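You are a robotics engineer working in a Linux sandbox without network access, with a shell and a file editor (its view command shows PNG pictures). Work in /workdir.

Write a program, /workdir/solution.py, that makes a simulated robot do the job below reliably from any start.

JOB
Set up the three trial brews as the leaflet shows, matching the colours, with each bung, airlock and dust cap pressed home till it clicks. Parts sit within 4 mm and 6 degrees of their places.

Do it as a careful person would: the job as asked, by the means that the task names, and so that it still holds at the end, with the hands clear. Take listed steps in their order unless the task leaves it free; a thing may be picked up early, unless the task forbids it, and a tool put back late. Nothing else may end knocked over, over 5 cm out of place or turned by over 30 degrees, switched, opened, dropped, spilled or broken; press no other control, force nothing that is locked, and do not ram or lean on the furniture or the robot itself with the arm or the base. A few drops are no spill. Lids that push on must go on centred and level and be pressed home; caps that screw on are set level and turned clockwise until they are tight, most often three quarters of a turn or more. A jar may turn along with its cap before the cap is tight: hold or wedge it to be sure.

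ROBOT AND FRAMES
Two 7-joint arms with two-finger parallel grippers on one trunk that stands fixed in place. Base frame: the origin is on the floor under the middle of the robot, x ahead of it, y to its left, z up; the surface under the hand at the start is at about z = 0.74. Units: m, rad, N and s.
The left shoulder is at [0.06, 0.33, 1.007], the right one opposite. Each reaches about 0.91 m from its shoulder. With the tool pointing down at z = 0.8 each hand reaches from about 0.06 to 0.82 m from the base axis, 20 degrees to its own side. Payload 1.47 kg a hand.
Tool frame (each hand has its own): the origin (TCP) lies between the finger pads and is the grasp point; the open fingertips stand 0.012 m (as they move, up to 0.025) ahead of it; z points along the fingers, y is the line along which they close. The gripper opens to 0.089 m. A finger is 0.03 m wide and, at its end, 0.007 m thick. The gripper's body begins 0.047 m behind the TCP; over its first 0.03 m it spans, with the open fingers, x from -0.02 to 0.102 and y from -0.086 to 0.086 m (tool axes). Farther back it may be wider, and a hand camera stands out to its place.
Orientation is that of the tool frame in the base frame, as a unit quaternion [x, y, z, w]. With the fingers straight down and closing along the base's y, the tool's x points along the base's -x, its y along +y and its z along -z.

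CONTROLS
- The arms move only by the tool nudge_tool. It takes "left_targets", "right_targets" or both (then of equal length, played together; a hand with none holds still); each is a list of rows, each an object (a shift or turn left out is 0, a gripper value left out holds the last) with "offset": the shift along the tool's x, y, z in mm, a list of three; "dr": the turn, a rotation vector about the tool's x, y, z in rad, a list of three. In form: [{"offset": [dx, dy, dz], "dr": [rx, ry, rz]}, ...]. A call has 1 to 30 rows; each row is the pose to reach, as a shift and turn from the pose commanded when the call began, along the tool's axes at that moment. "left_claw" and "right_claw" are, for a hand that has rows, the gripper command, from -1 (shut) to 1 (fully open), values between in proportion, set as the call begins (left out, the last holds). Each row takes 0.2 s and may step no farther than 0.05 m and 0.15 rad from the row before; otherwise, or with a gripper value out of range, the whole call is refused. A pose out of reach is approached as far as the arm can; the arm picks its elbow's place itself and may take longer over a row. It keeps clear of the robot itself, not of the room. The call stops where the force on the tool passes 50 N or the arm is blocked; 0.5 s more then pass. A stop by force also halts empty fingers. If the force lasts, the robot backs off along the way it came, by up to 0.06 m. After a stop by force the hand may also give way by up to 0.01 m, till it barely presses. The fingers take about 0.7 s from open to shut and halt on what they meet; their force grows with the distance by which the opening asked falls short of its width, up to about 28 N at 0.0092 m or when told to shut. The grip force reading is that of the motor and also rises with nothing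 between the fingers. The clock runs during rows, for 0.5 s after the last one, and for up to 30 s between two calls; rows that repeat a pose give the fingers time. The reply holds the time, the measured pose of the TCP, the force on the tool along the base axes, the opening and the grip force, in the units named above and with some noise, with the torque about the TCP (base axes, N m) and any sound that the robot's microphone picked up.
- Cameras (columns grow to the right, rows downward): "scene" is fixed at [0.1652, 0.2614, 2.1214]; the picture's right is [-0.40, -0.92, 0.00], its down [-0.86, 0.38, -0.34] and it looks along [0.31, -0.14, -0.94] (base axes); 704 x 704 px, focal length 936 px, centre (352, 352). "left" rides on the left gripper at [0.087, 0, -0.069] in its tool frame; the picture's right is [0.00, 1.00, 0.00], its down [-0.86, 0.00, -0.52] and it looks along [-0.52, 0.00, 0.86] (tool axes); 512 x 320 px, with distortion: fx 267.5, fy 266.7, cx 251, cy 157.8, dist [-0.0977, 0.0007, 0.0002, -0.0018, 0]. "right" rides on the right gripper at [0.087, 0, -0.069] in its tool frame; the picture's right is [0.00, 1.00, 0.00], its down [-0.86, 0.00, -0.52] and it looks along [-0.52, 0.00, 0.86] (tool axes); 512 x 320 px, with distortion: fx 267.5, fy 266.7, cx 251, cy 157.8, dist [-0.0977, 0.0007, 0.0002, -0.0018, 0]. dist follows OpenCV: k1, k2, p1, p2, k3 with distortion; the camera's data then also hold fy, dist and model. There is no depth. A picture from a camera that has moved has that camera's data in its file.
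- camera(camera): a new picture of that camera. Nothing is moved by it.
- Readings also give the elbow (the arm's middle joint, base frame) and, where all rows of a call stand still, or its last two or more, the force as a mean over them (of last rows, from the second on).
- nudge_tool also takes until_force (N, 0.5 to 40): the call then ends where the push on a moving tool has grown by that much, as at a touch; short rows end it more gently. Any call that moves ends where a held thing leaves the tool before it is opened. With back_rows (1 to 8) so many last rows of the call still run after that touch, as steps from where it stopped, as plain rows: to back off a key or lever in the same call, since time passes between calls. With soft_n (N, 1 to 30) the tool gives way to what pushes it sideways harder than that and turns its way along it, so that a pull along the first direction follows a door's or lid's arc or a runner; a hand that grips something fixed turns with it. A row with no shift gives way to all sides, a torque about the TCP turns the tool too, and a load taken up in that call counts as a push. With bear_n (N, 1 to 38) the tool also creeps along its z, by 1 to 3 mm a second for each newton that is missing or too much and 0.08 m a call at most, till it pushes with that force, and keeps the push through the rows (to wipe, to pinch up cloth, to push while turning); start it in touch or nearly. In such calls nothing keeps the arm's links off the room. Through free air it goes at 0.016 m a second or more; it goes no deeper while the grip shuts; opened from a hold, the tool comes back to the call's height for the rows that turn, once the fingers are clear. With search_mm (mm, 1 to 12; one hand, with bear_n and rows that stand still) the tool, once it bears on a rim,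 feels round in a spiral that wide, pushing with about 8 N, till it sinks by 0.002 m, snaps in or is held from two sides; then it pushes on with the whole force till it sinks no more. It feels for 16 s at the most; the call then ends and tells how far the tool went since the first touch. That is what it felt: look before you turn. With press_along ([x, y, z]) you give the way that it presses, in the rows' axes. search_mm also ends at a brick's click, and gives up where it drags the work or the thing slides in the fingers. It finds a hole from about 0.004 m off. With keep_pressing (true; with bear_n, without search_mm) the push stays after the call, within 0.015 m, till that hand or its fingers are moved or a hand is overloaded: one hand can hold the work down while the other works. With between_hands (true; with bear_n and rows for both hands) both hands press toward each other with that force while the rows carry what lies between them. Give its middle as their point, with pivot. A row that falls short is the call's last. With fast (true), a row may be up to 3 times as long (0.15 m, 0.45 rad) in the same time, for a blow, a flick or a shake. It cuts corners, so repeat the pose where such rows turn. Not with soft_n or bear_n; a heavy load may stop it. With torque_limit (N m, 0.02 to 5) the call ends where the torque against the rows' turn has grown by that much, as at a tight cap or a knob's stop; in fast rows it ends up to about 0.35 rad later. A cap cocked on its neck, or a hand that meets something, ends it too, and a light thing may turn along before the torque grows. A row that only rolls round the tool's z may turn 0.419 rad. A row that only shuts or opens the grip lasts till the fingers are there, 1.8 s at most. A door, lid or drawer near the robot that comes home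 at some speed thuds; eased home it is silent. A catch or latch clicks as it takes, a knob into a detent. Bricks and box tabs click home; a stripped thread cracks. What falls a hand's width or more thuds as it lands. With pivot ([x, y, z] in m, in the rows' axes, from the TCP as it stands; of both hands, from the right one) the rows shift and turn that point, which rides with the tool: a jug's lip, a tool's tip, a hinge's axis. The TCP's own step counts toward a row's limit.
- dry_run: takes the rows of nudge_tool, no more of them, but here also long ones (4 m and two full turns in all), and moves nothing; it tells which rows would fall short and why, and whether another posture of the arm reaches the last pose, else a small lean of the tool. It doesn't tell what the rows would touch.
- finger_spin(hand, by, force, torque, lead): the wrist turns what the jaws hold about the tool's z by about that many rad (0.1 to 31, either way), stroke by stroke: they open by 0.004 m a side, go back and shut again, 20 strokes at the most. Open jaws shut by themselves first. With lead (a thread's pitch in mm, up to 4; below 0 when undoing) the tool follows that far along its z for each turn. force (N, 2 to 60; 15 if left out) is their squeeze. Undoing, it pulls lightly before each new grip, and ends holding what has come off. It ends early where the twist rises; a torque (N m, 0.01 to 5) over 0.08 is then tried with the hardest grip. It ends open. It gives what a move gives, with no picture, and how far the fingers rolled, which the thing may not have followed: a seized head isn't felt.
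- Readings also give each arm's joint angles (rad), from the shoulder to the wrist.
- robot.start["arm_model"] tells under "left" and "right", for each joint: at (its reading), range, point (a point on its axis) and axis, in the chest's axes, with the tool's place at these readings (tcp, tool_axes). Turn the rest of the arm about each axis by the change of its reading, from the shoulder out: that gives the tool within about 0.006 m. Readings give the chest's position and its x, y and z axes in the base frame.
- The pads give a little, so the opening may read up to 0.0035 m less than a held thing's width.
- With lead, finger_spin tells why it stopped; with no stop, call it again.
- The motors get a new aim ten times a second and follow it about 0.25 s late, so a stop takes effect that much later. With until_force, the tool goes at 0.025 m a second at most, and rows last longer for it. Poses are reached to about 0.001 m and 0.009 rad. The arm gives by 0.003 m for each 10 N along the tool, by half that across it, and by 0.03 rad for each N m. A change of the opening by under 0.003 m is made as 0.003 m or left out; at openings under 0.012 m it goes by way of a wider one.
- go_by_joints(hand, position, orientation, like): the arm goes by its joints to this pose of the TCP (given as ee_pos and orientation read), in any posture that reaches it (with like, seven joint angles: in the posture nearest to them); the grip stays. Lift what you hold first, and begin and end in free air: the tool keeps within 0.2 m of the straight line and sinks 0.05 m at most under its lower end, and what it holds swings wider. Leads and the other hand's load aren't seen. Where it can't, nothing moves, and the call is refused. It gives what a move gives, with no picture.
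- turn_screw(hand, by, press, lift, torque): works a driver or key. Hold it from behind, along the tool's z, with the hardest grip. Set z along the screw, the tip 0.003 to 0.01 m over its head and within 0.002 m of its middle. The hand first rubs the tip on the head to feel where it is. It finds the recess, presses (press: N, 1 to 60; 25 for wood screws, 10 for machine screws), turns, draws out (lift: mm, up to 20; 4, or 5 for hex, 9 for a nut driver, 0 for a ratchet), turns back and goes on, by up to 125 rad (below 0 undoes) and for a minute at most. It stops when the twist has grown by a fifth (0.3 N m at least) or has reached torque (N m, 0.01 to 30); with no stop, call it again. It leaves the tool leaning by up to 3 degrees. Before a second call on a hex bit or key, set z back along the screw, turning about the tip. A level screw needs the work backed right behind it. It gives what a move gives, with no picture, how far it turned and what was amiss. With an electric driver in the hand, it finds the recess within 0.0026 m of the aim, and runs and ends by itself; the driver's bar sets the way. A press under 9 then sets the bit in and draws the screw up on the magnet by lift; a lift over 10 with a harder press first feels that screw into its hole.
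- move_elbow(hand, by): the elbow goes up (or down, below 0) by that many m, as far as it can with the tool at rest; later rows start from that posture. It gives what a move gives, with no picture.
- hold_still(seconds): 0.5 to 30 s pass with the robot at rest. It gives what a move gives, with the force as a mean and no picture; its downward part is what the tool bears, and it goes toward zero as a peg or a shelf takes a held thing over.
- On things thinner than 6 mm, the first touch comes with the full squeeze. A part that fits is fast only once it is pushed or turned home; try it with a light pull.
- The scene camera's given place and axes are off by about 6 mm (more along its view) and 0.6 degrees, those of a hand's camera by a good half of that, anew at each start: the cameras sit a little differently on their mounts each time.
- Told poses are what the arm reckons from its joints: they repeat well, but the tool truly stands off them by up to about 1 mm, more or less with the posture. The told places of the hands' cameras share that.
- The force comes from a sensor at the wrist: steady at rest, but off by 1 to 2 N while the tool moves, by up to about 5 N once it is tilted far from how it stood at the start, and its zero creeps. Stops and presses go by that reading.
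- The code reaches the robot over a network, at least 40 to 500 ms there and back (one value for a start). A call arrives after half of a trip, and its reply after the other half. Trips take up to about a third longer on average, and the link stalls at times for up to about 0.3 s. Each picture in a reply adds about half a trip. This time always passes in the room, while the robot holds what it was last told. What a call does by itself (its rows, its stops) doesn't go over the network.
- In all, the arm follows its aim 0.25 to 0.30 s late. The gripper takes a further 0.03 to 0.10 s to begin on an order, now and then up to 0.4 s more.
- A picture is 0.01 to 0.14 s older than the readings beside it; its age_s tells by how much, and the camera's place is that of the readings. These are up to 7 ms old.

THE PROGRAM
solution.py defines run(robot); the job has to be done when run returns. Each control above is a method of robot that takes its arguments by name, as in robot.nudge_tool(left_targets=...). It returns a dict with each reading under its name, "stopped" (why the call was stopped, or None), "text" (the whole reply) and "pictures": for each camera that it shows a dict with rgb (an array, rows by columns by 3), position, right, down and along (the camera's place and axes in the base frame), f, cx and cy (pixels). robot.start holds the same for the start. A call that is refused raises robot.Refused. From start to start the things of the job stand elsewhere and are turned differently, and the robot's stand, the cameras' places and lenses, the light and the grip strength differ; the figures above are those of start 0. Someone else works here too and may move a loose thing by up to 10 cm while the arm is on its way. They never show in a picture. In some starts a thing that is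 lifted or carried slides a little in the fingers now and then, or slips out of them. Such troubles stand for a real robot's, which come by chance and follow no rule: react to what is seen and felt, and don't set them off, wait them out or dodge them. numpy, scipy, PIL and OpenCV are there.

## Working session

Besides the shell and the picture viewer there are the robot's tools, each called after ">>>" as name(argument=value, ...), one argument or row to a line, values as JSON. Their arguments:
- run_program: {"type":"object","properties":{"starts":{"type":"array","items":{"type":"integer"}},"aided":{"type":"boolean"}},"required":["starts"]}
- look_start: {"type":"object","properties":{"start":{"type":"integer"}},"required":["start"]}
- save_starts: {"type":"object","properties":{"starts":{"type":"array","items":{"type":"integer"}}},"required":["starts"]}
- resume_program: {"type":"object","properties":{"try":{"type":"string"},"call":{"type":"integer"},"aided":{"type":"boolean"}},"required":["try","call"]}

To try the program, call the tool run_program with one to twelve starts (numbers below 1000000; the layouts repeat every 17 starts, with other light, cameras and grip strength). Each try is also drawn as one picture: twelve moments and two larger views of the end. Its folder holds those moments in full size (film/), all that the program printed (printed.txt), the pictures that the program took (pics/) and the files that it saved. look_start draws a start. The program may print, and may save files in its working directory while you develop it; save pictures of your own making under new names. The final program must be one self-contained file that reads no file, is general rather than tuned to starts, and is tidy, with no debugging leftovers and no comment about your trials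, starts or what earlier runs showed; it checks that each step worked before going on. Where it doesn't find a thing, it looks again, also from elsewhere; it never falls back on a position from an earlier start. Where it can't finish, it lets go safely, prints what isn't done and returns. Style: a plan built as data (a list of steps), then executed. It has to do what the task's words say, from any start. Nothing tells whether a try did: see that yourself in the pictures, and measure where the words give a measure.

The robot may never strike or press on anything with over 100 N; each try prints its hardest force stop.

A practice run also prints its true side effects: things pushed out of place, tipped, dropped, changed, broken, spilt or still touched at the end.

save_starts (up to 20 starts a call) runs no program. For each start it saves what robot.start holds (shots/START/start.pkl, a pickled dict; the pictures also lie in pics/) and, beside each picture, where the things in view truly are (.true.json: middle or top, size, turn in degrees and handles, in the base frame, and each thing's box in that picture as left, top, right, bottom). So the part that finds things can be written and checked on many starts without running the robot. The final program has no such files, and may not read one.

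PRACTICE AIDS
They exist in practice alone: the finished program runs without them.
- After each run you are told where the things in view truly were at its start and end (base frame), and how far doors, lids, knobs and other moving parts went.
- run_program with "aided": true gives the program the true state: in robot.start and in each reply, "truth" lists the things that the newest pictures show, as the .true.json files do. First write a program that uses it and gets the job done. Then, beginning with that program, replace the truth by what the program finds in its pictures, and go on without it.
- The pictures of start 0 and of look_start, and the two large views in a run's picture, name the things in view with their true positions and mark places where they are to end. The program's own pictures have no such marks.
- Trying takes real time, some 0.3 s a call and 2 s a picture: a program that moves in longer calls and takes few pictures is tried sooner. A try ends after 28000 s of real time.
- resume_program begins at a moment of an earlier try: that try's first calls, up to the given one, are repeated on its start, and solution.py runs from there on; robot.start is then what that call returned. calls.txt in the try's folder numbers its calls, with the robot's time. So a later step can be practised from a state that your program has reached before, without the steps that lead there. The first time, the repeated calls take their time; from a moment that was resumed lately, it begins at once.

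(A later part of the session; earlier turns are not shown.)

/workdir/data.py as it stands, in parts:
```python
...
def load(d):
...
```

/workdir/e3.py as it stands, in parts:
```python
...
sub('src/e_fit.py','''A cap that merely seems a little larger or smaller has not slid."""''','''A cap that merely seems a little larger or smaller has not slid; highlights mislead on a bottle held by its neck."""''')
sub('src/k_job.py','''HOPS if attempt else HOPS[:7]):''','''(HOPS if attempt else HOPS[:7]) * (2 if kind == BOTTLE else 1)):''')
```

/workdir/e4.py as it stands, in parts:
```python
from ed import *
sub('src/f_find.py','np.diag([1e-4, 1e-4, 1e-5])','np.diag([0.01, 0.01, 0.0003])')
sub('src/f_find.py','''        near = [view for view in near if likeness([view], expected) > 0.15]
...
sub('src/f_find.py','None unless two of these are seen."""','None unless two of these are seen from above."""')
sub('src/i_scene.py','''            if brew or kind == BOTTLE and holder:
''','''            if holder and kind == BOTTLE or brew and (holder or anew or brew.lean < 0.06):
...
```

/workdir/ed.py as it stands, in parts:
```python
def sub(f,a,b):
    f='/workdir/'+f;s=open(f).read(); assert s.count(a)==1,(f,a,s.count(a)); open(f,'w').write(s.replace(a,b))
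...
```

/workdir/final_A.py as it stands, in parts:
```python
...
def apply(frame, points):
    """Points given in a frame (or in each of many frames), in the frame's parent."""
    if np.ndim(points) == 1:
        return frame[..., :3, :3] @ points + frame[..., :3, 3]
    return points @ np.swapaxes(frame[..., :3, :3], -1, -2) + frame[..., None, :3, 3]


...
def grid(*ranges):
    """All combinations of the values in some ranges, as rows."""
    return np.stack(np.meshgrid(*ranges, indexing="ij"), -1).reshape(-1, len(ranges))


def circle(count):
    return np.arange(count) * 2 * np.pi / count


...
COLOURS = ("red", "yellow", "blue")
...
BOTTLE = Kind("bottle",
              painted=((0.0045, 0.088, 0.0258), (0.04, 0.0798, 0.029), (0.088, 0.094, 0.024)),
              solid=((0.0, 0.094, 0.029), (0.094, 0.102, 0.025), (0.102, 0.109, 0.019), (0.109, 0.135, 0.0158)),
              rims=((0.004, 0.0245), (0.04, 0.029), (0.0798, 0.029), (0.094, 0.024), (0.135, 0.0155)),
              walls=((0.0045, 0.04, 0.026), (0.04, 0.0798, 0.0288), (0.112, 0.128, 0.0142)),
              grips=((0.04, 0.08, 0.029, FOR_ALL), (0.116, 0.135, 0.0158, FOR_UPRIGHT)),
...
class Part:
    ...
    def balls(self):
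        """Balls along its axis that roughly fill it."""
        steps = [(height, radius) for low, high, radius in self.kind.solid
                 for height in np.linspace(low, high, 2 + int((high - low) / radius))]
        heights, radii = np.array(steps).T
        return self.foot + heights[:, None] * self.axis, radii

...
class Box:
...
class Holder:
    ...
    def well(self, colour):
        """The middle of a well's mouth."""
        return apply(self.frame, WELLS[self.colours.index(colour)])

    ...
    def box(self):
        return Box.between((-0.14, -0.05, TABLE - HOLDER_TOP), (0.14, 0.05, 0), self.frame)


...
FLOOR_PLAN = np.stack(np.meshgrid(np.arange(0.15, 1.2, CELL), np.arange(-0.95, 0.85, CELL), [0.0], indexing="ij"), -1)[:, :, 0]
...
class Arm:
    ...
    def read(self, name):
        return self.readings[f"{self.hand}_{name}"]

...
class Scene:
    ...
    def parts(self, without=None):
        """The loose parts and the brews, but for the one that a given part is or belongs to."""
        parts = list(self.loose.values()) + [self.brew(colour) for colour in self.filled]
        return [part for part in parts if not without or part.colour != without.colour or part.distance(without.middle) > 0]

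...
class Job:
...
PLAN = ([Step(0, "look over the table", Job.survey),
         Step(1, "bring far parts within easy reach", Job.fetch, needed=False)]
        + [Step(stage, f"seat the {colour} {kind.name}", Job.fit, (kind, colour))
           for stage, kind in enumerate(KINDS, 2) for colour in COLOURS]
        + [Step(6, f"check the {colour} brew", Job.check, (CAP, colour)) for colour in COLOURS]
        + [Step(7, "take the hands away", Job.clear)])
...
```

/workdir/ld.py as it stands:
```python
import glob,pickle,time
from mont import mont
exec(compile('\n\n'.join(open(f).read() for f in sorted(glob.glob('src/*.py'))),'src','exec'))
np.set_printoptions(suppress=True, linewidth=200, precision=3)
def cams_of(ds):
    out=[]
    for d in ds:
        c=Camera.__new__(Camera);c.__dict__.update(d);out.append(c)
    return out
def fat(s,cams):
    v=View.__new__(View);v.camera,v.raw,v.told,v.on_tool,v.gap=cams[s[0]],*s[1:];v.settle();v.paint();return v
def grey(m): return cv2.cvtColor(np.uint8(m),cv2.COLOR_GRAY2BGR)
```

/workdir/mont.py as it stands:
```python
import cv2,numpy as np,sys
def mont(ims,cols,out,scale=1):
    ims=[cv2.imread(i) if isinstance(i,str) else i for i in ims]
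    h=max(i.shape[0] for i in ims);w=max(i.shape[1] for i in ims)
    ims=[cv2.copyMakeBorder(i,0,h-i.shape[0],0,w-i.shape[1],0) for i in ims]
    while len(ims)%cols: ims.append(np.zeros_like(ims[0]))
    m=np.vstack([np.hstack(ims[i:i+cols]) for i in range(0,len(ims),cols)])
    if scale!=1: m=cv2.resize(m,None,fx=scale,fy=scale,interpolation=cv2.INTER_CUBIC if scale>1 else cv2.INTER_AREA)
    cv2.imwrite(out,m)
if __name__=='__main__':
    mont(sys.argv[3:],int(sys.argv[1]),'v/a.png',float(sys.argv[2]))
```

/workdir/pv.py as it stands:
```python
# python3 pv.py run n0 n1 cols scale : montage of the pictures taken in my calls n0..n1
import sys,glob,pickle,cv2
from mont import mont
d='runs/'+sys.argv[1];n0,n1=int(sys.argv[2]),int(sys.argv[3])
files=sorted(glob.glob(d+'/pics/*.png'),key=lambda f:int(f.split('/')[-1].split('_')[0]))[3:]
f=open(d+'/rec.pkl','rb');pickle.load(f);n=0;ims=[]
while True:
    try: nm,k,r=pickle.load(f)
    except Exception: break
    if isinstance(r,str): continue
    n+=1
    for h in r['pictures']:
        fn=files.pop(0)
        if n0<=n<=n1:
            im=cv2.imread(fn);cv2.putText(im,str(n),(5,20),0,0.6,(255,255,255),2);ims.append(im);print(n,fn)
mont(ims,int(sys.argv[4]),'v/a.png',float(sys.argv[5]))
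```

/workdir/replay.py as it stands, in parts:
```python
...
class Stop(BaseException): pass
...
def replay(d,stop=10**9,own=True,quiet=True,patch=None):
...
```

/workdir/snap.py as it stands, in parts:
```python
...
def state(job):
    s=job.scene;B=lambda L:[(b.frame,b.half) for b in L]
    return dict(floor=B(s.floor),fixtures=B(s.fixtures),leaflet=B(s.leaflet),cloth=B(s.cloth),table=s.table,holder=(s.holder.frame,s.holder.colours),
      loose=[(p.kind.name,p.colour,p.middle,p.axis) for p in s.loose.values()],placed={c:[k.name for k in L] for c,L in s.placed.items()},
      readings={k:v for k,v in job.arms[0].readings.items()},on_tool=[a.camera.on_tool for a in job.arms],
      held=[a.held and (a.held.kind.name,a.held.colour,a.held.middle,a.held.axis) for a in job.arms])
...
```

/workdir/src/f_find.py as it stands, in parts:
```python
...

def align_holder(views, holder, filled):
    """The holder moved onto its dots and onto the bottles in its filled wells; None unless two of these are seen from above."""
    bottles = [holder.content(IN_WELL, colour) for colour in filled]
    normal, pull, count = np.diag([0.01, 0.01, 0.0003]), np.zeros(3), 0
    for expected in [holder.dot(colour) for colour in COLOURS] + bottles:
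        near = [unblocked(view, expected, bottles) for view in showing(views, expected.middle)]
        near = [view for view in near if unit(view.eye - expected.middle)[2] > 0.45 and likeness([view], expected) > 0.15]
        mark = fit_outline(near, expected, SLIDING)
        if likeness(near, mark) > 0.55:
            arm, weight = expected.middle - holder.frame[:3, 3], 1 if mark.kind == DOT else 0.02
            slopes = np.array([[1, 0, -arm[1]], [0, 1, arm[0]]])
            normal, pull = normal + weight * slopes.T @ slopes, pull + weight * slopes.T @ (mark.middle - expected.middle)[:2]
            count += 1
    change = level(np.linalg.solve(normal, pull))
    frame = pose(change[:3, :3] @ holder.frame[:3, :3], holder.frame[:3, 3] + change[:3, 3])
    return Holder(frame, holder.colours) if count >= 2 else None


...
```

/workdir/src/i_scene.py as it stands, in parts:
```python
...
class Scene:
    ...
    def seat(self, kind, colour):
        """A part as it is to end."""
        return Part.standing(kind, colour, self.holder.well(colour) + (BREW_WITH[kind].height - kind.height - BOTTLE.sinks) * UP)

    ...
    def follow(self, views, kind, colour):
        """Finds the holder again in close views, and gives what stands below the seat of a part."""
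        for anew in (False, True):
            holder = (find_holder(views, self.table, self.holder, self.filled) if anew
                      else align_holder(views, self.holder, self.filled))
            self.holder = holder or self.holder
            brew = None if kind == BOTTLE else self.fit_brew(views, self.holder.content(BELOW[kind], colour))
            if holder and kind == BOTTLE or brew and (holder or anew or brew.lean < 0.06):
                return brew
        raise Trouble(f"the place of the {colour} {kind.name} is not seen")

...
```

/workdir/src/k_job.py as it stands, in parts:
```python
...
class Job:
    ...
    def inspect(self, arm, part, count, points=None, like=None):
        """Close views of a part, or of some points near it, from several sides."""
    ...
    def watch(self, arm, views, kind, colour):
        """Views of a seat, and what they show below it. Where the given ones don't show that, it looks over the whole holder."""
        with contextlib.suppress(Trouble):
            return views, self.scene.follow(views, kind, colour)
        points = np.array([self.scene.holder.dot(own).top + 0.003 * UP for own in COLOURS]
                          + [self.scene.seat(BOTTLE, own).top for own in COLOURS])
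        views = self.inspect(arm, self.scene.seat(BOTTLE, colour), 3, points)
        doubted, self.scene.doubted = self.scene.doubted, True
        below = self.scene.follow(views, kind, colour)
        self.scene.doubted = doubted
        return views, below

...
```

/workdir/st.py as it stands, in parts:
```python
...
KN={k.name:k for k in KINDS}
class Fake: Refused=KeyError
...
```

```bash
cd /workdir && sed -n 1,45p runs/029_start108/log.txt | cut -c1-210; echo ......; awk '$1>=255 && $1<=305' runs/029_start115/log.txt | cut -c1-200; awk '$1>=268 && $1<=282' runs/029_start115/calls.log | cut -c1-220
```

```text
   0     0 survey 
  40    70  = solve 12 views [[3.8, 0.4, 0.4, -3.3, 1.8, 0.4], [1.7, -3.5, -6.6, -0.7, 0.1, -1.8]]
  40    70 = survey missing [] cam [[3.8, 0.4, 0.4, -3.3, 1.8, 0.4], [1.7, -3.5, -6.6, -0.7, 0.1, -1.8]]
  40    70 place blue bottle
  40    70  = solve 12 views [[3.8, 0.4, 0.4, -3.3, 1.8, 0.4], [1.7, -3.5, -6.6, -0.7, 0.1, -1.8]]
  49   115  = prepare blue bottle at [0.436, 0.383, 0.769] lean 90.2 az 169 cred 1.58  0.9 l fam(0.04, 60, -1) c1.6(h0.5) lean30 az-11 op74
  61   134  = look_past blue bottle at [0.436, 0.382, 0.845] lean 90.1 az 169 in hand [-8.1, 0.4, 4.7] [-0.864 -0.    -0.504] gap 0.0571
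  61   134  = take gap 0.0571 in hand [-8.1, 0.4, 4.7] [-0.864 -0.    -0.504]
  61   134  = replan l fam() c0.5(h0.0) lean60 az45 op74
  68   146  = look_past blue bottle at [0.336, 0.028, 0.896] lean 0.1 az -96 in hand [-8.2, 0.4, 4.7] [-0.864 -0.    -0.504] gap 0.0571
  72   151  = look_past blue bottle at [0.35, -0.043, 0.896] lean 0.1 az 13 in hand [-8.1, 0.5, 4.7] [-0.864 -0.    -0.503] gap 0.0571
  72   151  TROUBLE in insert : there is no way to look at the blue bottle
  72   151 recover 
  72   151  set_aside 
  72   151   = replan l fam() c0.3(h0.0) lean30 az-90 op74
  78   165 place blue bottle
  78   165  = solve 18 views [[3.8, 0.4, 1.0, -3.4, 2.0, 0.2], [1.7, -3.6, -6.1, -0.6, 0.2, -2.0]]
  88   179  = prepare blue bottle at [0.401, -0.27, 0.768] lean 90.4 az 90 cred 1.67  0.2 l fam(0.04, 60, -1) c0.8(h0.5) lean30 az-90 op74
 100   199  = look_past blue bottle at [0.402, -0.27, 0.843] lean 90.0 az 90 in hand [-8.8, 0.6, 6.3] [-0.864  0.    -0.504] gap 0.0571
 100   199  = take gap 0.0571 in hand [-8.8, 0.6, 6.3] [-0.864  0.    -0.504]
 100   199  = replan l fam() c0.3(h0.0) lean60 az45 op74
 104   205  = look_past blue bottle at [0.336, 0.027, 0.896] lean 0.2 az -43 in hand [-8.8, 0.6, 6.3] [-0.864  0.    -0.504] gap 0.0571
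 107   208  = look_past blue bottle at [0.329, -0.022, 0.896] lean 0.2 az -56 in hand [-8.8, 0.6, 6.3] [-0.863  0.    -0.505] gap 0.0571
 107   208  TROUBLE in insert : there is no way to look at the blue bottle
 107   208 recover 
 107   208  set_aside 
 107   208   = replan l fam() c0.3(h0.0) lean30 az-90 op74
 112   220 place red bottle
 112   220  = solve 24 views [[4.0, 0.3, 1.0, -3.6, 1.6, 0.4], [1.7, -3.7, -5.8, -0.6, 0.2, -1.6]]
 121   236  = prepare red bottle at [0.697, 0.319, 0.818] lean 0.0 az 0 cred 1.27  -0.7 l fam(0.116, 0, 1) c0.2(h0.0) lean0 az0 op48
 132   254  = look_past red bottle at [0.698, 0.32, 0.891] lean 0.6 az 54 in hand [0.7, 0.6, 67.1] [ 0.011 -0.    -1.   ] gap 0.0313
 132   254  = take gap 0.0313 in hand [0.7, 0.6, 67.1] [ 0.011 -0.    -1.   ]
 132   254  = replan l fam() c0.1(h0.0) lean1 az15 op48
 136   260  = look_past red bottle at [0.432, 0.138, 0.861] lean 0.5 az 8 in hand [0.4, 0.5, 67.1] [ 0.016 -0.    -1.   ] gap 0.0313
 140   265  = look_past red bottle at [0.503, 0.187, 0.862] lean 0.6 az 10 in hand [0.4, 0.5, 67.1] [ 0.018  0.    -1.   ] gap 0.0313
 145   276  = probe 25.0 off [0.4, 0.1] F [0.4, 0.1, -2.4]
 147   279 place yellow bottle
 147   279  = solve 30 views [[4.1, 0.3, 1.0, -3.4, 1.6, 0.5], [1.7, -3.7, -5.8, -0.7, 0.2, -1.5]]
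 156   294  = prepare yellow bottle at [0.551, 0.25, 0.818] lean 0.0 az 0 cred 1.43  -0.9 l fam(0.116, 0, 1) c0.1(h0.0) lean0 az0 op48
 167   311  = look_past yellow bottle at [0.552, 0.25, 0.891] lean 1.0 az -71 in hand [0.6, 0.6, 66.7] [ 0.012 -0.    -1.   ] gap 0.0313
 167   311  = take gap 0.0313 in hand [0.6, 0.6, 66.7] [ 0.012 -0.    -1.   ]
 167   311  = replan l fam() c0.0(h0.0) lean1 az-75 op48
 171   316  = look_past yellow bottle at [0.4, 0.067, 0.896] lean 0.2 az 153 in hand [0.7, 0.6, 66.7] [ 0.012 -0.    -1.   ] gap 0.0313
 174   320  = look_past yellow bottle at [0.458, 0.082, 0.931] lean 0.1 az 153 in hand [0.8, 0.6, 66.8] [ 0.012 -0.    -1.   ] gap 0.0313
 177   327  = probe 24.5 off [-0.1, -0.2] F [0.3, -1.3, -3.0]
......
 255   429  = look_past blue bung at [0.638, -0.237, 0.839] lean 1.1 az -14 in hand [-5.2, 0.6, 28.1] [ 0.519 -0.    -0.855] gap 0.0245
 255   429  = take gap 0.0245 in hand [-5.2, 0.6, 28.1] [ 0.519 -0.    -0.855]
 255   429  = replan r fam() c0.2(h0.0) lean31 az15 op46
 258   433  = look_past blue bung at [0.644, 0.02, 0.894] lean 0.2 az -137 in hand [-5.2, 0.6, 28.1] [ 0.519 -0.    -0.855] gap 0.0245
 262   439  = look_past blue bung at [0.69, 0.155, 0.895] lean 0.2 az -80 in hand [-5.3, 0.6, 28.1] [ 0.519 -0.    -0.855] gap 0.0245
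 262   439  = fit_brew blue bottle at [0.714, 0.069, 0.822] lean 0.2 az -58 cred 1.10
 266   448  = probe 4.6 off [0.2, 0.7] F [0.3, 0.2, 1.0]
 278   462  ! stopped in row 1 (right hand): the arm was blocked; the commanded pose is now the measured one 
 279   463  = push off [0.2, 0.9, -3.3] F [-1.0, 0.0, 2.4] clicked False
 281   464  = look_past blue bung at [0.711, 0.069, 0.886] lean 0.3 az -76 in hand [-7.5, 0.7, 26.1] [ 0.531 -0.    -0.847] gap 0.0308
 283   468 press blue bung
 294   484  = fit_brew blue bottle at [0.714, 0.072, 0.821] lean 0.1 az -16 cred 1.03
 294   484  = examine blue bung at [0.713, 0.071, 0.891] lean 2.7 az -162
268 450.6 nudge_tool right 1 [-2.1, 0.0, 3.4] {} -> [0.7046, 0.0681, 0.9252] F[-0.7, -1.0, 8.4] M[-0.07, 0.05, -0.01] gap 0.0308  
269 451.7 nudge_tool right 1 [-2.6, 0.4, 3.1] {} -> [0.7047, 0.068, 0.9244] F[-1.6, -0.9, 11.5] M[-0.08, 0.04, -0.01] gap 0.0308  
270 452.8 nudge_tool right 1 [-2.8, 0.3, 3.0] {} -> [0.7041, 0.0673, 0.9211] F[-0.4, -0.1, 11.7] M[-0.05, -0.01, -0.02] gap 0.0308  
271 453.9 nudge_tool right 1 [-2.1, -0.2, 3.4] {} -> [0.7041, 0.0677, 0.9209] F[-1.2, -1.4, 15.6] M[-0.07, -0.03, -0.03] gap 0.0308  
272 455.0 nudge_tool right 1 [-2.4, 0.3, 3.2] {} -> [0.7044, 0.0676, 0.9206] F[-2.2, -1.2, 18.2] M[-0.1, -0.03, -0.03] gap 0.0308  
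273 456.0 nudge_tool right 1 [-2.8, 0.1, 3.0] {} -> [0.7042, 0.0677, 0.9203] F[-2.5, -2.2, 21.0] M[-0.08, -0.08, -0.02] gap 0.0308  
274 457.1 nudge_tool right 1 [-2.9, 0.5, 2.9] {} -> [0.7042, 0.0677, 0.9198] F[-1.7, -1.3, 24.2] M[-0.06, -0.12, -0.03] gap 0.0308  
275 458.2 nudge_tool right 1 [-2.6, 0.3, 3.1] {} -> [0.7041, 0.0678, 0.9175] F[0.7, 0.3, 24.4] M[0.0, -0.18, -0.05] gap 0.0308  
276 459.3 nudge_tool right 1 [-1.9, 0.1, 3.5] {} -> [0.7044, 0.0679, 0.9125] F[-0.3, -0.1, 24.7] M[0.01, -0.12, -0.04] gap 0.0308  
277 460.3 nudge_tool right 1 [-2.3, 0.1, 3.3] {} -> [0.7045, 0.068, 0.9125] F[-1.1, -0.9, 27.8] M[0.01, -0.2, -0.04] gap 0.0308  
278 461.9 nudge_tool right 1 [-2.6, 0.3, 3.1] {} -> [0.7046, 0.068, 0.9125] F[-0.8, 0.3, 2.4] M[-0.09, 0.04, -0.03] gap 0.0308 stopped in row 1 (right hand): the arm was blocked; the commanded pose is now the measured on
279 463.0 nudge_tool right 1 [0.0, 0.0, 0.0] {} -> [0.7044, 0.068, 0.9125] F[-1.0, 0.0, 2.4] M[-0.04, 0.03, -0.01] gap 0.0308  
282 466.4 nudge_tool right 1 [0, 0, 0] {'right_claw': 0.022471910112359605} -> [0.7053, 0.0676, 0.9114] F[0.2, 0.5, 0.8] M[-0.06, 0.08, -0.01] gap 0.0456  
```

```bash
cd /workdir && awk '$1>=40 && $1<=95' runs/029_start113/log.txt | cut -c1-200; echo .....; awk '$1>=355 && $1<=410' runs/029_start118/log.txt | cut -c1-200; awk '$1>=370 && $1<=385' runs/029_start118/calls.log | cut -c1-220
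```

```text
  49   104  = prepare yellow airlock at [0.616, -0.498, 0.766] lean 89.4 az 96 cred 1.13 DETOUR 1.1 r fam(0.0, 90, -1) c2.0(h1.0) lean1 az96 op24
  60   120  TROUBLE in look_past : the yellow airlock is not seen in the fingers
  60   120 recover 
  60   120  set_aside 
  60   120   = replan r fam() c0.2(h0.0) lean0 az180 op25
  64   129 place yellow bottle
  64   129  = solve 15 views [[1.5, -2.5, -6.2, -1.5, 4.0, 9.6], [2.6, 0.0, 4.0, 4.0, -0.5, 5.5]]
  74   146  = prepare yellow bottle at [0.646, 0.022, 0.797] lean 60.8 az -84 cred 1.36  -0.3 l fam(0.04, 60, 1) c0.5(h0.3) lean1 az96 op74
  87   164  = look_past yellow bottle at [0.645, 0.022, 0.872] lean 60.5 az -84 in hand [8.3, 1.2, 5.7] [ 0.863 -0.    -0.506] gap 0.058
  87   164  = take gap 0.0580 in hand [8.3, 1.2, 5.7] [ 0.863 -0.    -0.506]
  87   164  = replan l fam() c0.2(h0.0) lean60 az-30 op75
  91   170  = look_past yellow bottle at [0.443, -0.07, 0.896] lean 0.2 az -105 in hand [8.3, 1.3, 5.7] [ 0.863 -0.    -0.506] gap 0.058
  94   173  = look_past yellow bottle at [0.442, -0.07, 0.931] lean 0.3 az -86 in hand [8.2, 1.3, 5.6] [ 0.864 -0.    -0.504] gap 0.058
.....
 355   607  = push off [0.7, -0.8, -2.9] F [2.1, -0.7, 4.9] clicked False
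 357   608  = look_past yellow bung at [0.546, 0.043, 0.893] lean 4.4 az -67 in hand [9.8, 0.9, 14.2] [-0.996  0.     0.086] gap 0.0307
 359   612 press yellow bung
 369   630  = fit_brew yellow bottle at [0.545, 0.045, 0.822] lean 0.3 az 111 cred 1.15
 369   630  = examine yellow bung at [0.545, 0.044, 0.893] lean 1.4 az -96
 381   649  !  snap
 382   650  = push off [1.1, 0.6, -0.1] F [-0.5, 0.8, 4.4] clicked True
 383   652  ! stopped in row 3 (right hand): the held thing left the tool; the commanded pose is now the measured one 
 384   653 place blue bung
 384   653  = solve 61 views [[1.9, -0.0, -3.1, -0.4, 10.2, -4.5], [2.2, 1.8, 2.7, -4.4, -1.9, 5.3]]
 394   668  = prepare blue bung at [0.57, -0.108, 0.764] lean 0.0 az 0 cred 1.76  -0.1 r fam(0.014, 15, 1) c0.7(h0.5) lean15 az-30 op46
 408   688  = look_past blue bung at [0.571, -0.108, 0.838] lean 3.0 az 159 in hand [-3.2, -0.1, 28.5] [ 0.205 -0.    -0.979] gap 0.0235
 408   688  = take gap 0.0235 in hand [-3.2, -0.1, 28.5] [ 0.205 -0.    -0.979]
 408   688  = replan r fam() c0.2(h0.0) lean12 az30 op44
370 632.9 nudge_tool right 1 [0, 0, 0] {'right_claw': -0.5056179775280899} -> [0.51, -0.0651, 0.9755] F[-1.2, 0.0, -0.6] M[-0.01, -0.2, -0.01] gap 0.0216  
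371 635.3 go_by_joints right   {} -> [0.5431, -0.0138, 0.9951] F[-1.5, -0.1, -0.5] M[0.01, -0.23, 0.0] gap 0.0216  
372 637.9 go_by_joints right   {} -> [0.546, 0.0423, 1.0034] F[-1.3, -0.7, -0.7] M[0.09, -0.18, 0.01] gap 0.0216  
373 639.4 nudge_tool right 3 [-0.2, -2.2, 53.3] {} -> [0.5446, 0.0442, 0.95] F[-1.2, -0.3, -0.8] M[0.03, -0.17, 0.01] gap 0.0216  
374 641.8 nudge_tool right 7 [0.2, 0.1, 25.9] {'until_force': 6} -> [0.5454, 0.044, 0.9322] F[-1.7, 0.1, -0.8] M[0.04, -0.26, 0.0] gap 0.0216 stopped in row 7 (right hand): the force on the tool changed by as much as was
375 642.8 nudge_tool right 1 [-0.0, 0.0, 4.0] {} -> [0.5453, 0.0439, 0.9321] F[-1.2, 0.3, 3.7] M[0.07, -0.19, 0.01] gap 0.0216  
376 643.8 nudge_tool right 1 [0.2, 0.0, 4.0] {} -> [0.5454, 0.045, 0.9319] F[-3.1, -0.7, 9.1] M[0.07, -0.1, 0.0] gap 0.0221  
377 644.9 nudge_tool right 1 [-0.8, 0.5, 4.0] {} -> [0.5457, 0.0451, 0.9319] F[-4.3, -0.9, 14.7] M[-0.01, -0.1, -0.02] gap 0.0221  
378 645.9 nudge_tool right 1 [-1.4, 0.4, 4.0] {} -> [0.5456, 0.0449, 0.9318] F[-3.3, -0.5, 18.5] M[0.02, -0.08, 0.0] gap 0.0223  
379 647.1 nudge_tool right 1 [-0.9, 0.3, 4.0] {} -> [0.5455, 0.0453, 0.9317] F[-4.3, -0.7, 22.2] M[0.0, -0.09, -0.01] gap 0.0228  
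380 648.1 nudge_tool right 1 [-1.3, 0.4, 4.0] {} -> [0.5457, 0.045, 0.9312] F[-3.6, 0.3, 26.9] M[-0.01, -0.13, -0.07] gap 0.0228  
381 649.2 nudge_tool right 1 [-1.0, 0.1, 4.0] {} -> [0.5456, 0.0442, 0.9277] F[-2.0, 0.3, 27.1] M[0.02, -0.23, -0.01] gap 0.0233  snap
382 650.4 nudge_tool right 2 [4.6, -1.6, -19.9] {} -> [0.5459, 0.0447, 0.928] F[-0.5, 0.8, 4.4] M[0.09, -0.2, 0.01] gap 0.0216  
383 651.6 nudge_tool right 3 [-0.9, 0.1, -75.0] {} -> [0.5456, 0.0442, 0.9832] F[-1.3, -0.1, 0.4] M[0.01, -0.19, 0.01] gap 0.0216 stopped in row 3 (right hand): the held thing left the tool; the commanded pose is now the
384 652.6 nudge_tool right 1 [0.2, -0.3, -19.8] {} -> [0.5461, 0.0448, 1.0025] F[-1.4, -0.3, -1.3] M[0.03, -0.2, 0.01] gap 0.0216  
385 657.0 go_by_joints right   {} -> [0.5676, -0.024, 0.9853] F[-1.5, 0.0, -1.4] M[-0.04, -0.17, 0.02] gap 0.0216  
```

```bash
cd /workdir && python3 pv.py 029_start108 62 108 3 1.0 && cat q19.py ho.py q20.py
```

```text
68 runs/029_start108/pics/088_left.png
72 runs/029_start108/pics/092_left.png
81 runs/029_start108/pics/103_left.png
84 runs/029_start108/pics/107_left.png
88 runs/029_start108/pics/111_left.png
94 runs/029_start108/pics/118_left.png
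100 runs/029_start108/pics/125_left.png
104 runs/029_start108/pics/130_left.png
107 runs/029_start108/pics/133_left.png
exec(open('replay.py').read())
import sys
d=sys.argv[1];H=[];CAMS=[];IDX={}
def slim(v):
    key=(id(v.camera),v.frame_error.tobytes())
    if key not in IDX:
        IDX[key]=len(CAMS);CAMS.append(dict(v.camera.__dict__,error=v.frame_error))
    return (IDX[key],v.raw,v.told,v.on_tool,v.gap)
def patch():
    st=View.settle
    def settle(v): st(v);v.frame_error=v.camera.error.copy()
    View.settle=settle
    fo=Scene.follow
    def g(s,views,kind,colour):
        t=[t for t in Dev.truth.get('bottle holder',[])][-1:]
        H.append((Dev.n,[(slim(v),np.packbits(v.open>0)) for v in views],KINDS.index(kind),colour,s.holder.frame.copy(),s.holder.colours,{c:[KINDS.index(k) for k in p] for c,p in s.placed.items()},s.table,t,[t for ts in Dev.truth.values() for t in ts],list(Dev.fresh)))
        return fo(s,views,kind,colour)
    Scene.follow=g
job=replay(d,10**9,patch=patch)
pickle.dump((H,CAMS),open(f'v/hold_{d[5:]}.pkl','wb'));print(d,len(H))
exec(open('ld.py').read())
def holds_(only=''):
    for f in sorted(glob.glob('v/hold_*.pkl')):
        if only not in f: continue
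        H,C=pickle.load(open(f,'rb'));cams=cams_of(C)
        for n,vs,k,colour,frame,colours,placed,table,t,alltruth,fresh in H:
            views=[]
            for s,o in vs:
                v=fat(s,cams);v.open=np.unpackbits(o).reshape(v.open.shape).astype(np.float32);views.append(v)
            sc=Scene.__new__(Scene);sc.holder=Holder(frame,colours);sc.placed={c:[KINDS[i] for i in p] for c,p in placed.items()};sc.table=table;sc.loose={}
            t=t[0];true=Holder(level((*t['centre'][:2],np.radians(t['turn'] if 'turn' in t else t['yaw'])),HOLDER_TOP),colours) if 0 else t
            yield f[7:-4],n,views,KINDS[k],colour,sc,true
exec(open('ho.py').read())
first=1
for d,n,views,kind,colour,sc,t in holds_():
    if first: print(t);first=0
    h=sc.holder;bottles=[h.content(IN_WELL,c) for c in sc.filled];out=[]
    for expected in [h.dot(c) for c in COLOURS]+bottles:
        near = [unblocked(view, expected, bottles) for view in showing(views, expected.middle)]
        near = [view for view in near if likeness([view], expected) > 0.15]
        mark = fit_outline(near, expected, SLIDING)
        if likeness(near, mark) > 0.55: out.append(f"{expected.kind.name[0]}{len(near)}:{np.round(1000*(mark.middle-expected.middle)[:2]).astype(int).tolist()}e{max(unit(v.eye-mark.middle)[2] for v in near):.1f}")
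    a=align_holder(views,h,sc.filled)
    mv=a and max(norm(a.well(c)-h.well(c)) for c in COLOURS)*1000
    if not a or mv>2.5: print(d,n,kind.name,'moved',a and round(mv),'err',np.round(1000*(h.frame[:2,3]-t['centre'][:2])),a and np.round(1000*(a.frame[:2,3]-t['centre'][:2])),*out)
```

View /workdir/v/a.png

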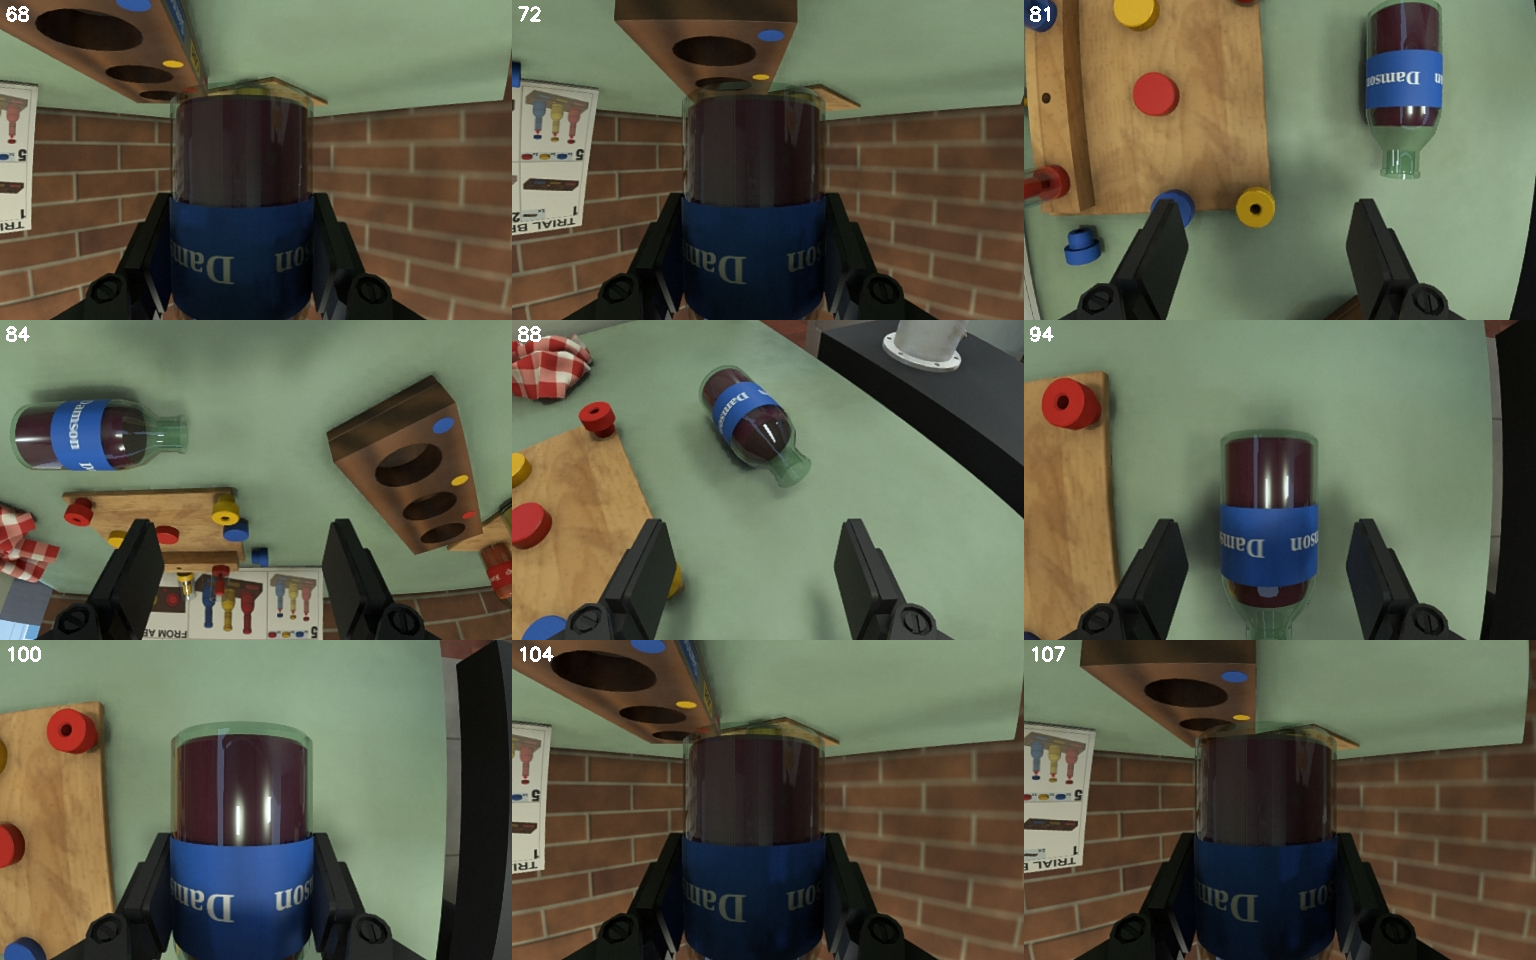

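```bash
cd /workdir && cp -r src src_028 && python3 q19.py runs/029_start108 2>&1 | tail -1; python3 - <<'E'
exec(open('ed.py').read())
sub('src/f_find.py','''def align_holder(views, holder, filled):
    """The holder moved onto its dots and onto the bottles in its filled wells; None unless two of these are seen from above."""''',
'''def align_holder(views, holder, filled, steep=0.45):
    """The holder moved onto its dots and onto the bottles in its filled wells.

    None unless two of these are seen steeply enough from above."""''')
sub('src/f_find.py','[2] > 0.45 and likeness','[2] > steep and likeness')
sub('src/i_scene.py','''        """Finds the holder again in close views, and gives what stands below the seat of a part."""
''','''        """Finds the holder again in close views, and gives what stands below the seat of a part.

        A hand that holds a bottle from the side may get only flat views of the holder."""
''')
sub('src/i_scene.py','''                      else align_holder(views, self.holder, self.filled))
''','''                      else align_holder(views, self.holder, self.filled))
            if kind == BOTTLE and not holder:
                holder = align_holder(views, self.holder, self.filled, steep=0.2)
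''')
sub('src/k_job.py','''        views = self.inspect(arm, self.scene.seat(BOTTLE, colour), 3, points)
        doubted, self.scene.doubted = self.scene.doubted, True
''','''        doubted, self.scene.doubted = self.scene.doubted, True
        views = self.inspect(arm, self.scene.seat(BOTTLE, colour), 3, points)
''')
E
cat > q21.py <<'E'
exec(open('ld.py').read())
for f in sorted(glob.glob('v/hold_*.pkl')):
    H,C=pickle.load(open(f,'rb'));cams=cams_of(C)
    for n,vs,k,colour,frame,colours,placed,table,t,alltruth,fresh in H:
        if k: continue
        views=[]
        for s,o in vs:
            v=fat(s,cams);v.open=np.unpackbits(o).reshape(v.open.shape).astype(np.float32);views.append(v)
        h=Holder(frame,colours);filled=[c for c in COLOURS if placed[c]]
        a=align_holder(views,h,filled)
        if not a:
            b=align_holder(views,h,filled,0.2)
            print(f[7:-4],n,colour,'steep: none; flat:',b and np.round(1000*(b.well(colour)-h.well(colour)),1),b and np.round(b.well(colour),4))
E
python3 q21.py
```

```text
runs/029_start108 18
029_start108 72 blue steep: none; flat: [ 0.3 -0.8  0. ] [ 0.428 -0.007  0.78 ]
029_start108 107 blue steep: none; flat: [ 0.7 -0.   0. ] [ 0.428 -0.007  0.78 ]
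```

```bash
cd /workdir; cat replay.py ld.py snap.py st.py; ls runs | tr '\n' ' '; ls v | head -60 | tr '\n' ' '
```

```text
# usage: exec(open('replay.py').read()); job=replay('runs/014_start10', stop, own=True)  -> runs till call number `stop`, namespace G
import pickle,glob,sys,time,cv2,numpy as np,io,contextlib
from mont import mont
class Stop(BaseException): pass
def records(d):
    f=open(d+'/rec.pkl','rb');out=[]
    while True:
        try: out.append(pickle.load(f))
        except Exception: return out
class Replayer:
    class Refused(Exception): pass
    def __init__(s,d,stop):
        s.d,s.stop,s.n,s.i=d,stop,0,0;s.rec=records(d);s.start=s.fill(s.rec[0][2]);s.files=sorted(glob.glob(d+'/pics/*.png'),key=lambda f:int(f.split('/')[-1].split('_')[0]))[3:]
    def fill(s,r):
        for h,p in r['pictures'].items(): p['rgb']=cv2.imread(f'{s.d}/pics/000_{h}.png' if s.i==0 else s.files.pop(0))[...,::-1].copy()
        return r
    def __getattr__(s,name):
        def call(**kw):
            s.i+=1
            if s.n>=s.stop or s.i>=len(s.rec): raise Stop()
            nm,k,r=s.rec[s.i]
            if nm!=name: print('DIVERGED at',s.n,nm,name);raise Stop()
            if isinstance(r,str): raise s.Refused(r)
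            s.n+=1;return s.fill(r)
        return call
def replay(d,stop=10**9,own=True,quiet=True,patch=None):
    G=globals()
    if own: exec(compile(open(d+'/solution.py').read(),d+'/solution.py','exec'),G)
    else: exec(compile(open('solution.py').read(),'solution.py','exec'),G)
    if patch: patch()
    try:
        with contextlib.redirect_stdout(io.StringIO()) if quiet else contextlib.nullcontext(): G['run'](Replayer(d,stop),record=False)
    except Stop as e:
        G['FRAMES']={};tb=e.__traceback__
        while tb: G['FRAMES'][tb.tb_frame.f_code.co_name]=dict(tb.tb_frame.f_locals);tb=tb.tb_next
    Dev.out=sys.stdout
    return Dev.job
src=open('data.py').read();exec(src[src.index('def overlay'):src.index('def close0')]);exec(src[src.index('def eov'):])
import glob,pickle,time
from mont import mont
exec(compile('\n\n'.join(open(f).read() for f in sorted(glob.glob('src/*.py'))),'src','exec'))
np.set_printoptions(suppress=True, linewidth=200, precision=3)
def cams_of(ds):
    out=[]
    for d in ds:
        c=Camera.__new__(Camera);c.__dict__.update(d);out.append(c)
    return out
def fat(s,cams):
    v=View.__new__(View);v.camera,v.raw,v.told,v.on_tool,v.gap=cams[s[0]],*s[1:];v.settle();v.paint();return v
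def grey(m): return cv2.cvtColor(np.uint8(m),cv2.COLOR_GRAY2BGR)
# python3 snap.py run call out : pickles the scene state at a call (loose parts, boxes, postures)
exec(open('replay.py').read())
def state(job):
    s=job.scene;B=lambda L:[(b.frame,b.half) for b in L]
    return dict(floor=B(s.floor),fixtures=B(s.fixtures),leaflet=B(s.leaflet),cloth=B(s.cloth),table=s.table,holder=(s.holder.frame,s.holder.colours),
      loose=[(p.kind.name,p.colour,p.middle,p.axis) for p in s.loose.values()],placed={c:[k.name for k in L] for c,L in s.placed.items()},
      readings={k:v for k,v in job.arms[0].readings.items()},on_tool=[a.camera.on_tool for a in job.arms],
      held=[a.held and (a.held.kind.name,a.held.colour,a.held.middle,a.held.axis) for a in job.arms])
run_dir,calls=sys.argv[1],[int(x) for x in sys.argv[2:]]
def patch():
    inner=Proxy.keep
    def keep(s,item):
        if Dev.n in calls and Dev.job: pickle.dump(state(Dev.job),open(f"v/state_{run_dir}_{Dev.n}.pkl",'wb'))
        return inner(s,item)
    Proxy.keep=keep
job=replay('runs/'+run_dir,max(calls)+1,own=True,patch=patch)
exec(open('ld.py').read())
KN={k.name:k for k in KINDS}
class Fake: Refused=KeyError
def describe(r):
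    if r is None: return None
    T=r.tool;return f"{r.arm.hand[0]} fam{r.hold.family} c{r.cost:.1f}(h{r.hold.cost:.1f}) lean{np.degrees(angle_between(T[:3,2],-UP)):.0f} az{np.degrees(np.arctan2(T[1,2],T[0,2])):.0f} op{r.opening*1000:.0f}"
def restore(name):
    S=pickle.load(open(f'v/state_{name}.pkl','rb'));n=int(name.split('start')[1].split('_')[0])%17
    f=Fake();f.start=pickle.load(open(f'shots/{n}/start.pkl','rb'));f.start['arm_model']=S['readings']['arm_model']
    job=Job(f);s=job.scene
    job.arms[0].readings.update({k:v for k,v in S['readings'].items() if k!='pictures'})
    for k in ('floor','fixtures','leaflet','cloth'): setattr(s,k,[Box(*b) for b in S[k]])
    s.table=S['table'];s.holder=Holder(*S['holder']);s.doubted=False
    s.loose={(KN[k],c):Part(KN[k],c,m,a) for k,c,m,a in S['loose']};s.placed={c:[KN[k] for k in L] for c,L in S['placed'].items()}
    for a,h in zip(job.arms,S['held']): a.held=h and Part(KN[h[0]],*h[1:])
    return job
002_start10 003_start0 004_start0 005_start10 006_start0 006_start1 006_start11 006_start12 006_start14 006_start2 006_start3 006_start4 006_start6 006_start8 007_start10 008_start10 009_start10 010_start10 011_start10 012_start10 013_start10 014_start10 014_start9 015_start10 015_start4 015_start5 015_start9 016_start0 016_start1 016_start10 016_start2 016_start4 016_start5 017_start2 018_start2 019_start11 019_start2 019_start3 019_start6 019_start7 019_start8 020_start12 020_start13 020_start14 020_start15 020_start16 020_start9 021_start13 022_start13 023_start13 023_start14 023_start26 023_start3 023_start32 023_start8 024_start0 024_start12 024_start15 024_start5 025_start3 025_start4 026_start17 026_start18 026_start19 026_start22 026_start23 026_start24 026_start27 026_start28 026_start29 026_start33 027_start34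 027_start35 027_start37 027_start38 027_start40 027_start42 027_start45 027_start47 027_start48 027_start50 028_start102 028_start103 028_start104 028_start105 028_start106 028_start107 028_start108 028_start109 028_start110 028_start111 029_start108 029_start112 029_start113 029_start114 029_start115 029_start116 029_start117 029_start118 a.png brew_026_start17.pkl brew_026_start24.pkl brew_026_start29.pkl brew_027_start34.pkl brew_027_start35.pkl brew_027_start37.pkl brew_027_start38.pkl brew_027_start40.pkl brew_027_start42.pkl brew_027_start45.pkl brew_027_start47.pkl brew_027_start48.pkl brew_027_start50.pkl cal_026_start17.pkl cal_026_start18.pkl cal_026_start19.pkl cal_026_start22.pkl cal_026_start23.pkl cal_026_start24.pkl cal_026_start27.pkl cal_026_start28.pkl cal_026_start29.pkl cal_026_start33.pkl caps_023_start13.pkl caps_023_start14.pkl caps_023_start26.pkl caps_023_start8.pkl caps_024_start0.pkl caps_024_start12.pkl caps_024_start15.pkl caps_024_start5.pkl dump_019_start11.pkl dump_019_start2.pkl dump_019_start6.pkl dump_019_start7.pkl dump_019_start8.pkl dump_020_start12.pkl dump_020_start13.pkl dump_020_start14.pkl dump_020_start15.pkl dump_020_start16.pkl dump_020_start9.pkl dump_026_start17.pkl dump_026_start18.pkl dump_026_start19.pkl dump_026_start22.pkl dump_026_start23.pkl dump_026_start24.pkl dump_026_start27.pkl dump_026_start28.pkl dump_026_start29.pkl dump_026_start33.pkl dump_027_start34.pkl dump_027_start35.pkl dump_027_start37.pkl dump_027_start38.pkl dump_027_start40.pkl dump_027_start42.pkl dump_027_start45.pkl 
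```

```bash
cd /workdir && cat > snap17.py <<'E'
# pickles the scene after the first survey of a run -> v/lay_N.pkl
exec(open('replay.py').read())
src=open('snap.py').read();exec(src[src.index('def state'):src.index('run_dir,calls')])
d=sys.argv[1]
def patch():
    inner=Job.survey
    def survey(job):
        inner(job);S=state(job);S['readings']={k:v for k,v in S['readings'].items() if k not in('pictures','truth')}
        pickle.dump(S,open(f"v/lay_{int(d.split('start')[1])%17}.pkl",'wb'));print(d,len(S['loose']));raise Stop()
    Job.survey=survey
    global PLAN
    PLAN[0]=replace(PLAN[0],action=survey)
replay('runs/'+d,10**9,own=True,patch=patch,quiet=False)
E
printf '%s\n' 027_start34 027_start35 026_start19 027_start37 027_start38 026_start22 029_start108 026_start24 027_start42 023_start26 029_start112 029_start113 029_start114 029_start115 029_start116 029_start117 029_start118 | xargs -P2 -n1 sh -c 'python3 snap17.py $0 2>&1 | tail -1'; ls v/lay_* | wc -l; ls shots | tr '\n' ' '
```

```text
027_start35 12
027_start34 12
027_start37 12
026_start19 12
026_start22 12
027_start38 12
029_start108 12
026_start24 12
027_start42 12
023_start26 12
029_start112 12
029_start113 12
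029_start114 12
Still running in the background as job /tmp/bash_jobs.1000/1be4c12d601f (pid 11224).
```

```bash
cd /workdir; cat /tmp/bash_jobs.1000/1be4c12d601f/stdout | tail -8; cat /tmp/bash_jobs.1000/1be4c12d601f/rc; ls v/lay_* | wc -l; ls shots | tr '\n' ' '; ps aux --sort=-%cpu | head -4 | cut -c1-150
```

```text
029_start113 12
029_start114 12
029_start115 12
029_start116 12
029_start117 12
029_start118 12
17
0 1 10 11 12 13 14 15 16 2 3 4 5 6 7 8 9 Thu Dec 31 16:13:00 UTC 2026
0
17
0 1 10 11 12 13 14 15 16 2 3 4 5 6 7 8 9 USER       PID %CPU %MEM    VSZ   RSS TTY      STAT START   TIME COMMAND
root      9941  0.7  0.0      0     0 ?        I    14:28   0:45 [kdamond.0]
root         1  0.3  0.3  67344 14436 ?        S<Ll Dec30   4:03 /process_api --firecracker-init --addr 0.0.0.0:2024 --max-ws-buffer-size 32768 --bloc
```

```bash
cd /workdir && cat > lay.py <<'E'
exec(open('st.py').read())
def load(n):
    S=pickle.load(open(f'v/lay_{n}.pkl','rb'))
    f=Fake();f.start=pickle.load(open(f'shots/{n}/start.pkl','rb'))
    job=Job(f);s=job.scene
    for k in ('floor','fixtures','leaflet','cloth'): setattr(s,k,[Box(*b) for b in S[k]])
    s.table=S['table'];s.holder=Holder(*S['holder']);s.doubted=False
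    s.loose={(KN[k],c):Part(KN[k],c,m,a) for k,c,m,a in S['loose']}
    return job
BGR=dict(red=(40,40,220),yellow=(0,190,230),blue=(200,80,30))
def draw(s,title='',scale=330,marks=()):
    im=np.full((int(0.95*scale),int(1.65*scale),3),255,np.uint8)
    P=lambda p:(int((0.8-p[1])*scale),int((1.15-p[0])*scale))
    c=FLOOR_PLAN[s.table];cv2.rectangle(im,P(c.min(0)),P(c.max(0)),(190,230,190),-1)
    for b,col in [(b,(140,190,220)) for b in s.floor[1:]]+[(b,(60,110,160)) for b in s.fixtures[:-3]]+[(b,(170,170,170)) for b in s.leaflet]+[(b,(200,180,255)) for b in s.cloth]+[(s.holder.box(),(50,70,100))]:
        pts=apply(b.frame,grid(*zip(-b.half,b.half)));
        if b in s.leaflet: pts=apply(b.frame,grid(*zip(-b.half*(1,1,-1),b.half)))
        cv2.fillConvexPoly(im,cv2.convexHull(np.int32([P(p) for p in pts])),col)
    for col in COLOURS: cv2.circle(im,P(s.holder.well(col)),int(.03*scale),BGR[col],1)
    for p in s.parts():
        for m,r in zip(*p.balls()): cv2.circle(im,P(m),max(1,int(r*scale)),BGR[p.colour],-1)
        cv2.putText(im,p.kind.name[:2] ,P(p.middle),0,0.3*scale/330,(0,0,0),1)
    for m in marks: cv2.circle(im,P(m),int(.05*scale),(255,0,255),2)
    cv2.putText(im,title,(3,14),0,0.45,(0,0,0),1)
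    return im
E
python3 - <<'E'
exec(open('lay.py').read())
ims=[]
for n in range(17):
    s=load(n).scene;c=FLOOR_PLAN[s.table];lo,hi=c.min(0),c.max(0)
    print(n,'table',lo[:2],hi[:2],'holder rel',(s.holder.frame[:3,3]-hi)[:2],'leaflet rel',(s.leaflet[0].frame[:3,3]-hi)[:2],'boards',[ (b.frame[:3,3]-hi)[:2].round(2).tolist() for b in s.floor[1:]])
    ims.append(draw(s,str(n),260))
mont(ims,4,'v/a.png',1.0)
E
```

```text
0 table [ 0.285 -0.7  ] [1.035 0.665] holder rel [-0.372 -0.672] leaflet rel [-0.014 -0.848] boards [[-0.36, -0.92], [-0.35, -0.33]]
1 table [ 0.28 -0.65] [1.065 0.715] holder rel [-0.395 -0.612] leaflet rel [-0.036 -0.895] boards [[-0.39, -0.93], [-0.42, -0.33]]
2 table [ 0.285 -0.745] [1.065 0.62 ] holder rel [-0.485 -0.576] leaflet rel [-0.047 -0.959] boards [[-0.44, -0.33], [-0.39, -0.94]]
3 table [ 0.33  -0.795] [1.11 0.57] holder rel [-0.436 -0.639] leaflet rel [-0.034 -0.916] boards [[-0.44, -0.31], [-0.38, -0.93]]
4 table [ 0.185 -0.65 ] [0.97  0.715] holder rel [-0.449 -0.658] leaflet rel [-0.04  -0.891] boards [[-0.4, -0.33], [-0.39, -0.92]]
5 table [ 0.185 -0.845] [0.97 0.52] holder rel [-0.352 -0.621] leaflet rel [-0.059 -0.893] boards [[-0.43, -0.33], [-0.39, -0.91]]
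6 table [ 0.235 -0.7  ] [1.015 0.665] holder rel [-0.519 -0.613] leaflet rel [-0.086 -0.886] boards [[-0.4, -0.33], [-0.39, -0.94]]
7 table [ 0.185 -0.7  ] [0.97  0.665] holder rel [-0.428 -0.656] leaflet rel [-0.048 -0.828] boards [[-0.42, -0.95], [-0.45, -0.34]]
8 table [ 0.28 -0.7 ] [1.065 0.67 ] holder rel [-0.454 -0.604] leaflet rel [-0.052 -0.894] boards [[-0.4, -0.33], [-0.39, -0.93]]
9 table [ 0.285 -0.8  ] [1.065 0.565] holder rel [-0.415 -0.626] leaflet rel [-0.06  -0.949] boards [[-0.39, -0.92], [-0.39, -0.37]]
10 table [ 0.23 -0.85] [1.02 0.52] holder rel [-0.467 -0.619] leaflet rel [-0.073 -0.924] boards [[-0.39, -0.93], [-0.39, -0.32]]
11 table [ 0.18  -0.835] [0.97 0.52] holder rel [-0.379 -0.573] leaflet rel [-0.055 -0.889] boards [[-0.43, -0.33], [-0.39, -0.93]]
12 table [ 0.18 -0.7 ] [0.97  0.665] holder rel [-0.536 -0.663] leaflet rel [-0.075 -0.916] boards [[-0.4, -0.33], [-0.39, -0.93]]
13 table [ 0.235 -0.65 ] [1.015 0.72 ] holder rel [-0.389 -0.629] leaflet rel [-0.05  -0.859] boards [[-0.36, -0.93], [-0.36, -0.33]]
14 table [ 0.285 -0.65 ] [1.065 0.715] holder rel [-0.46  -0.601] leaflet rel [-0.033 -0.917] boards [[-0.4, -0.33], [-0.39, -0.92]]
15 table [ 0.185 -0.75 ] [0.975 0.62 ] holder rel [-0.387 -0.578] leaflet rel [-0.073 -0.902] boards [[-0.42, -0.92], [-0.44, -0.35]]
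16 table [ 0.23 -0.65] [1.01  0.715] holder rel [-0.464 -0.672] leaflet rel [-0.037 -0.832] boards [[-0.38, -0.92], [-0.39, -0.32]]
```

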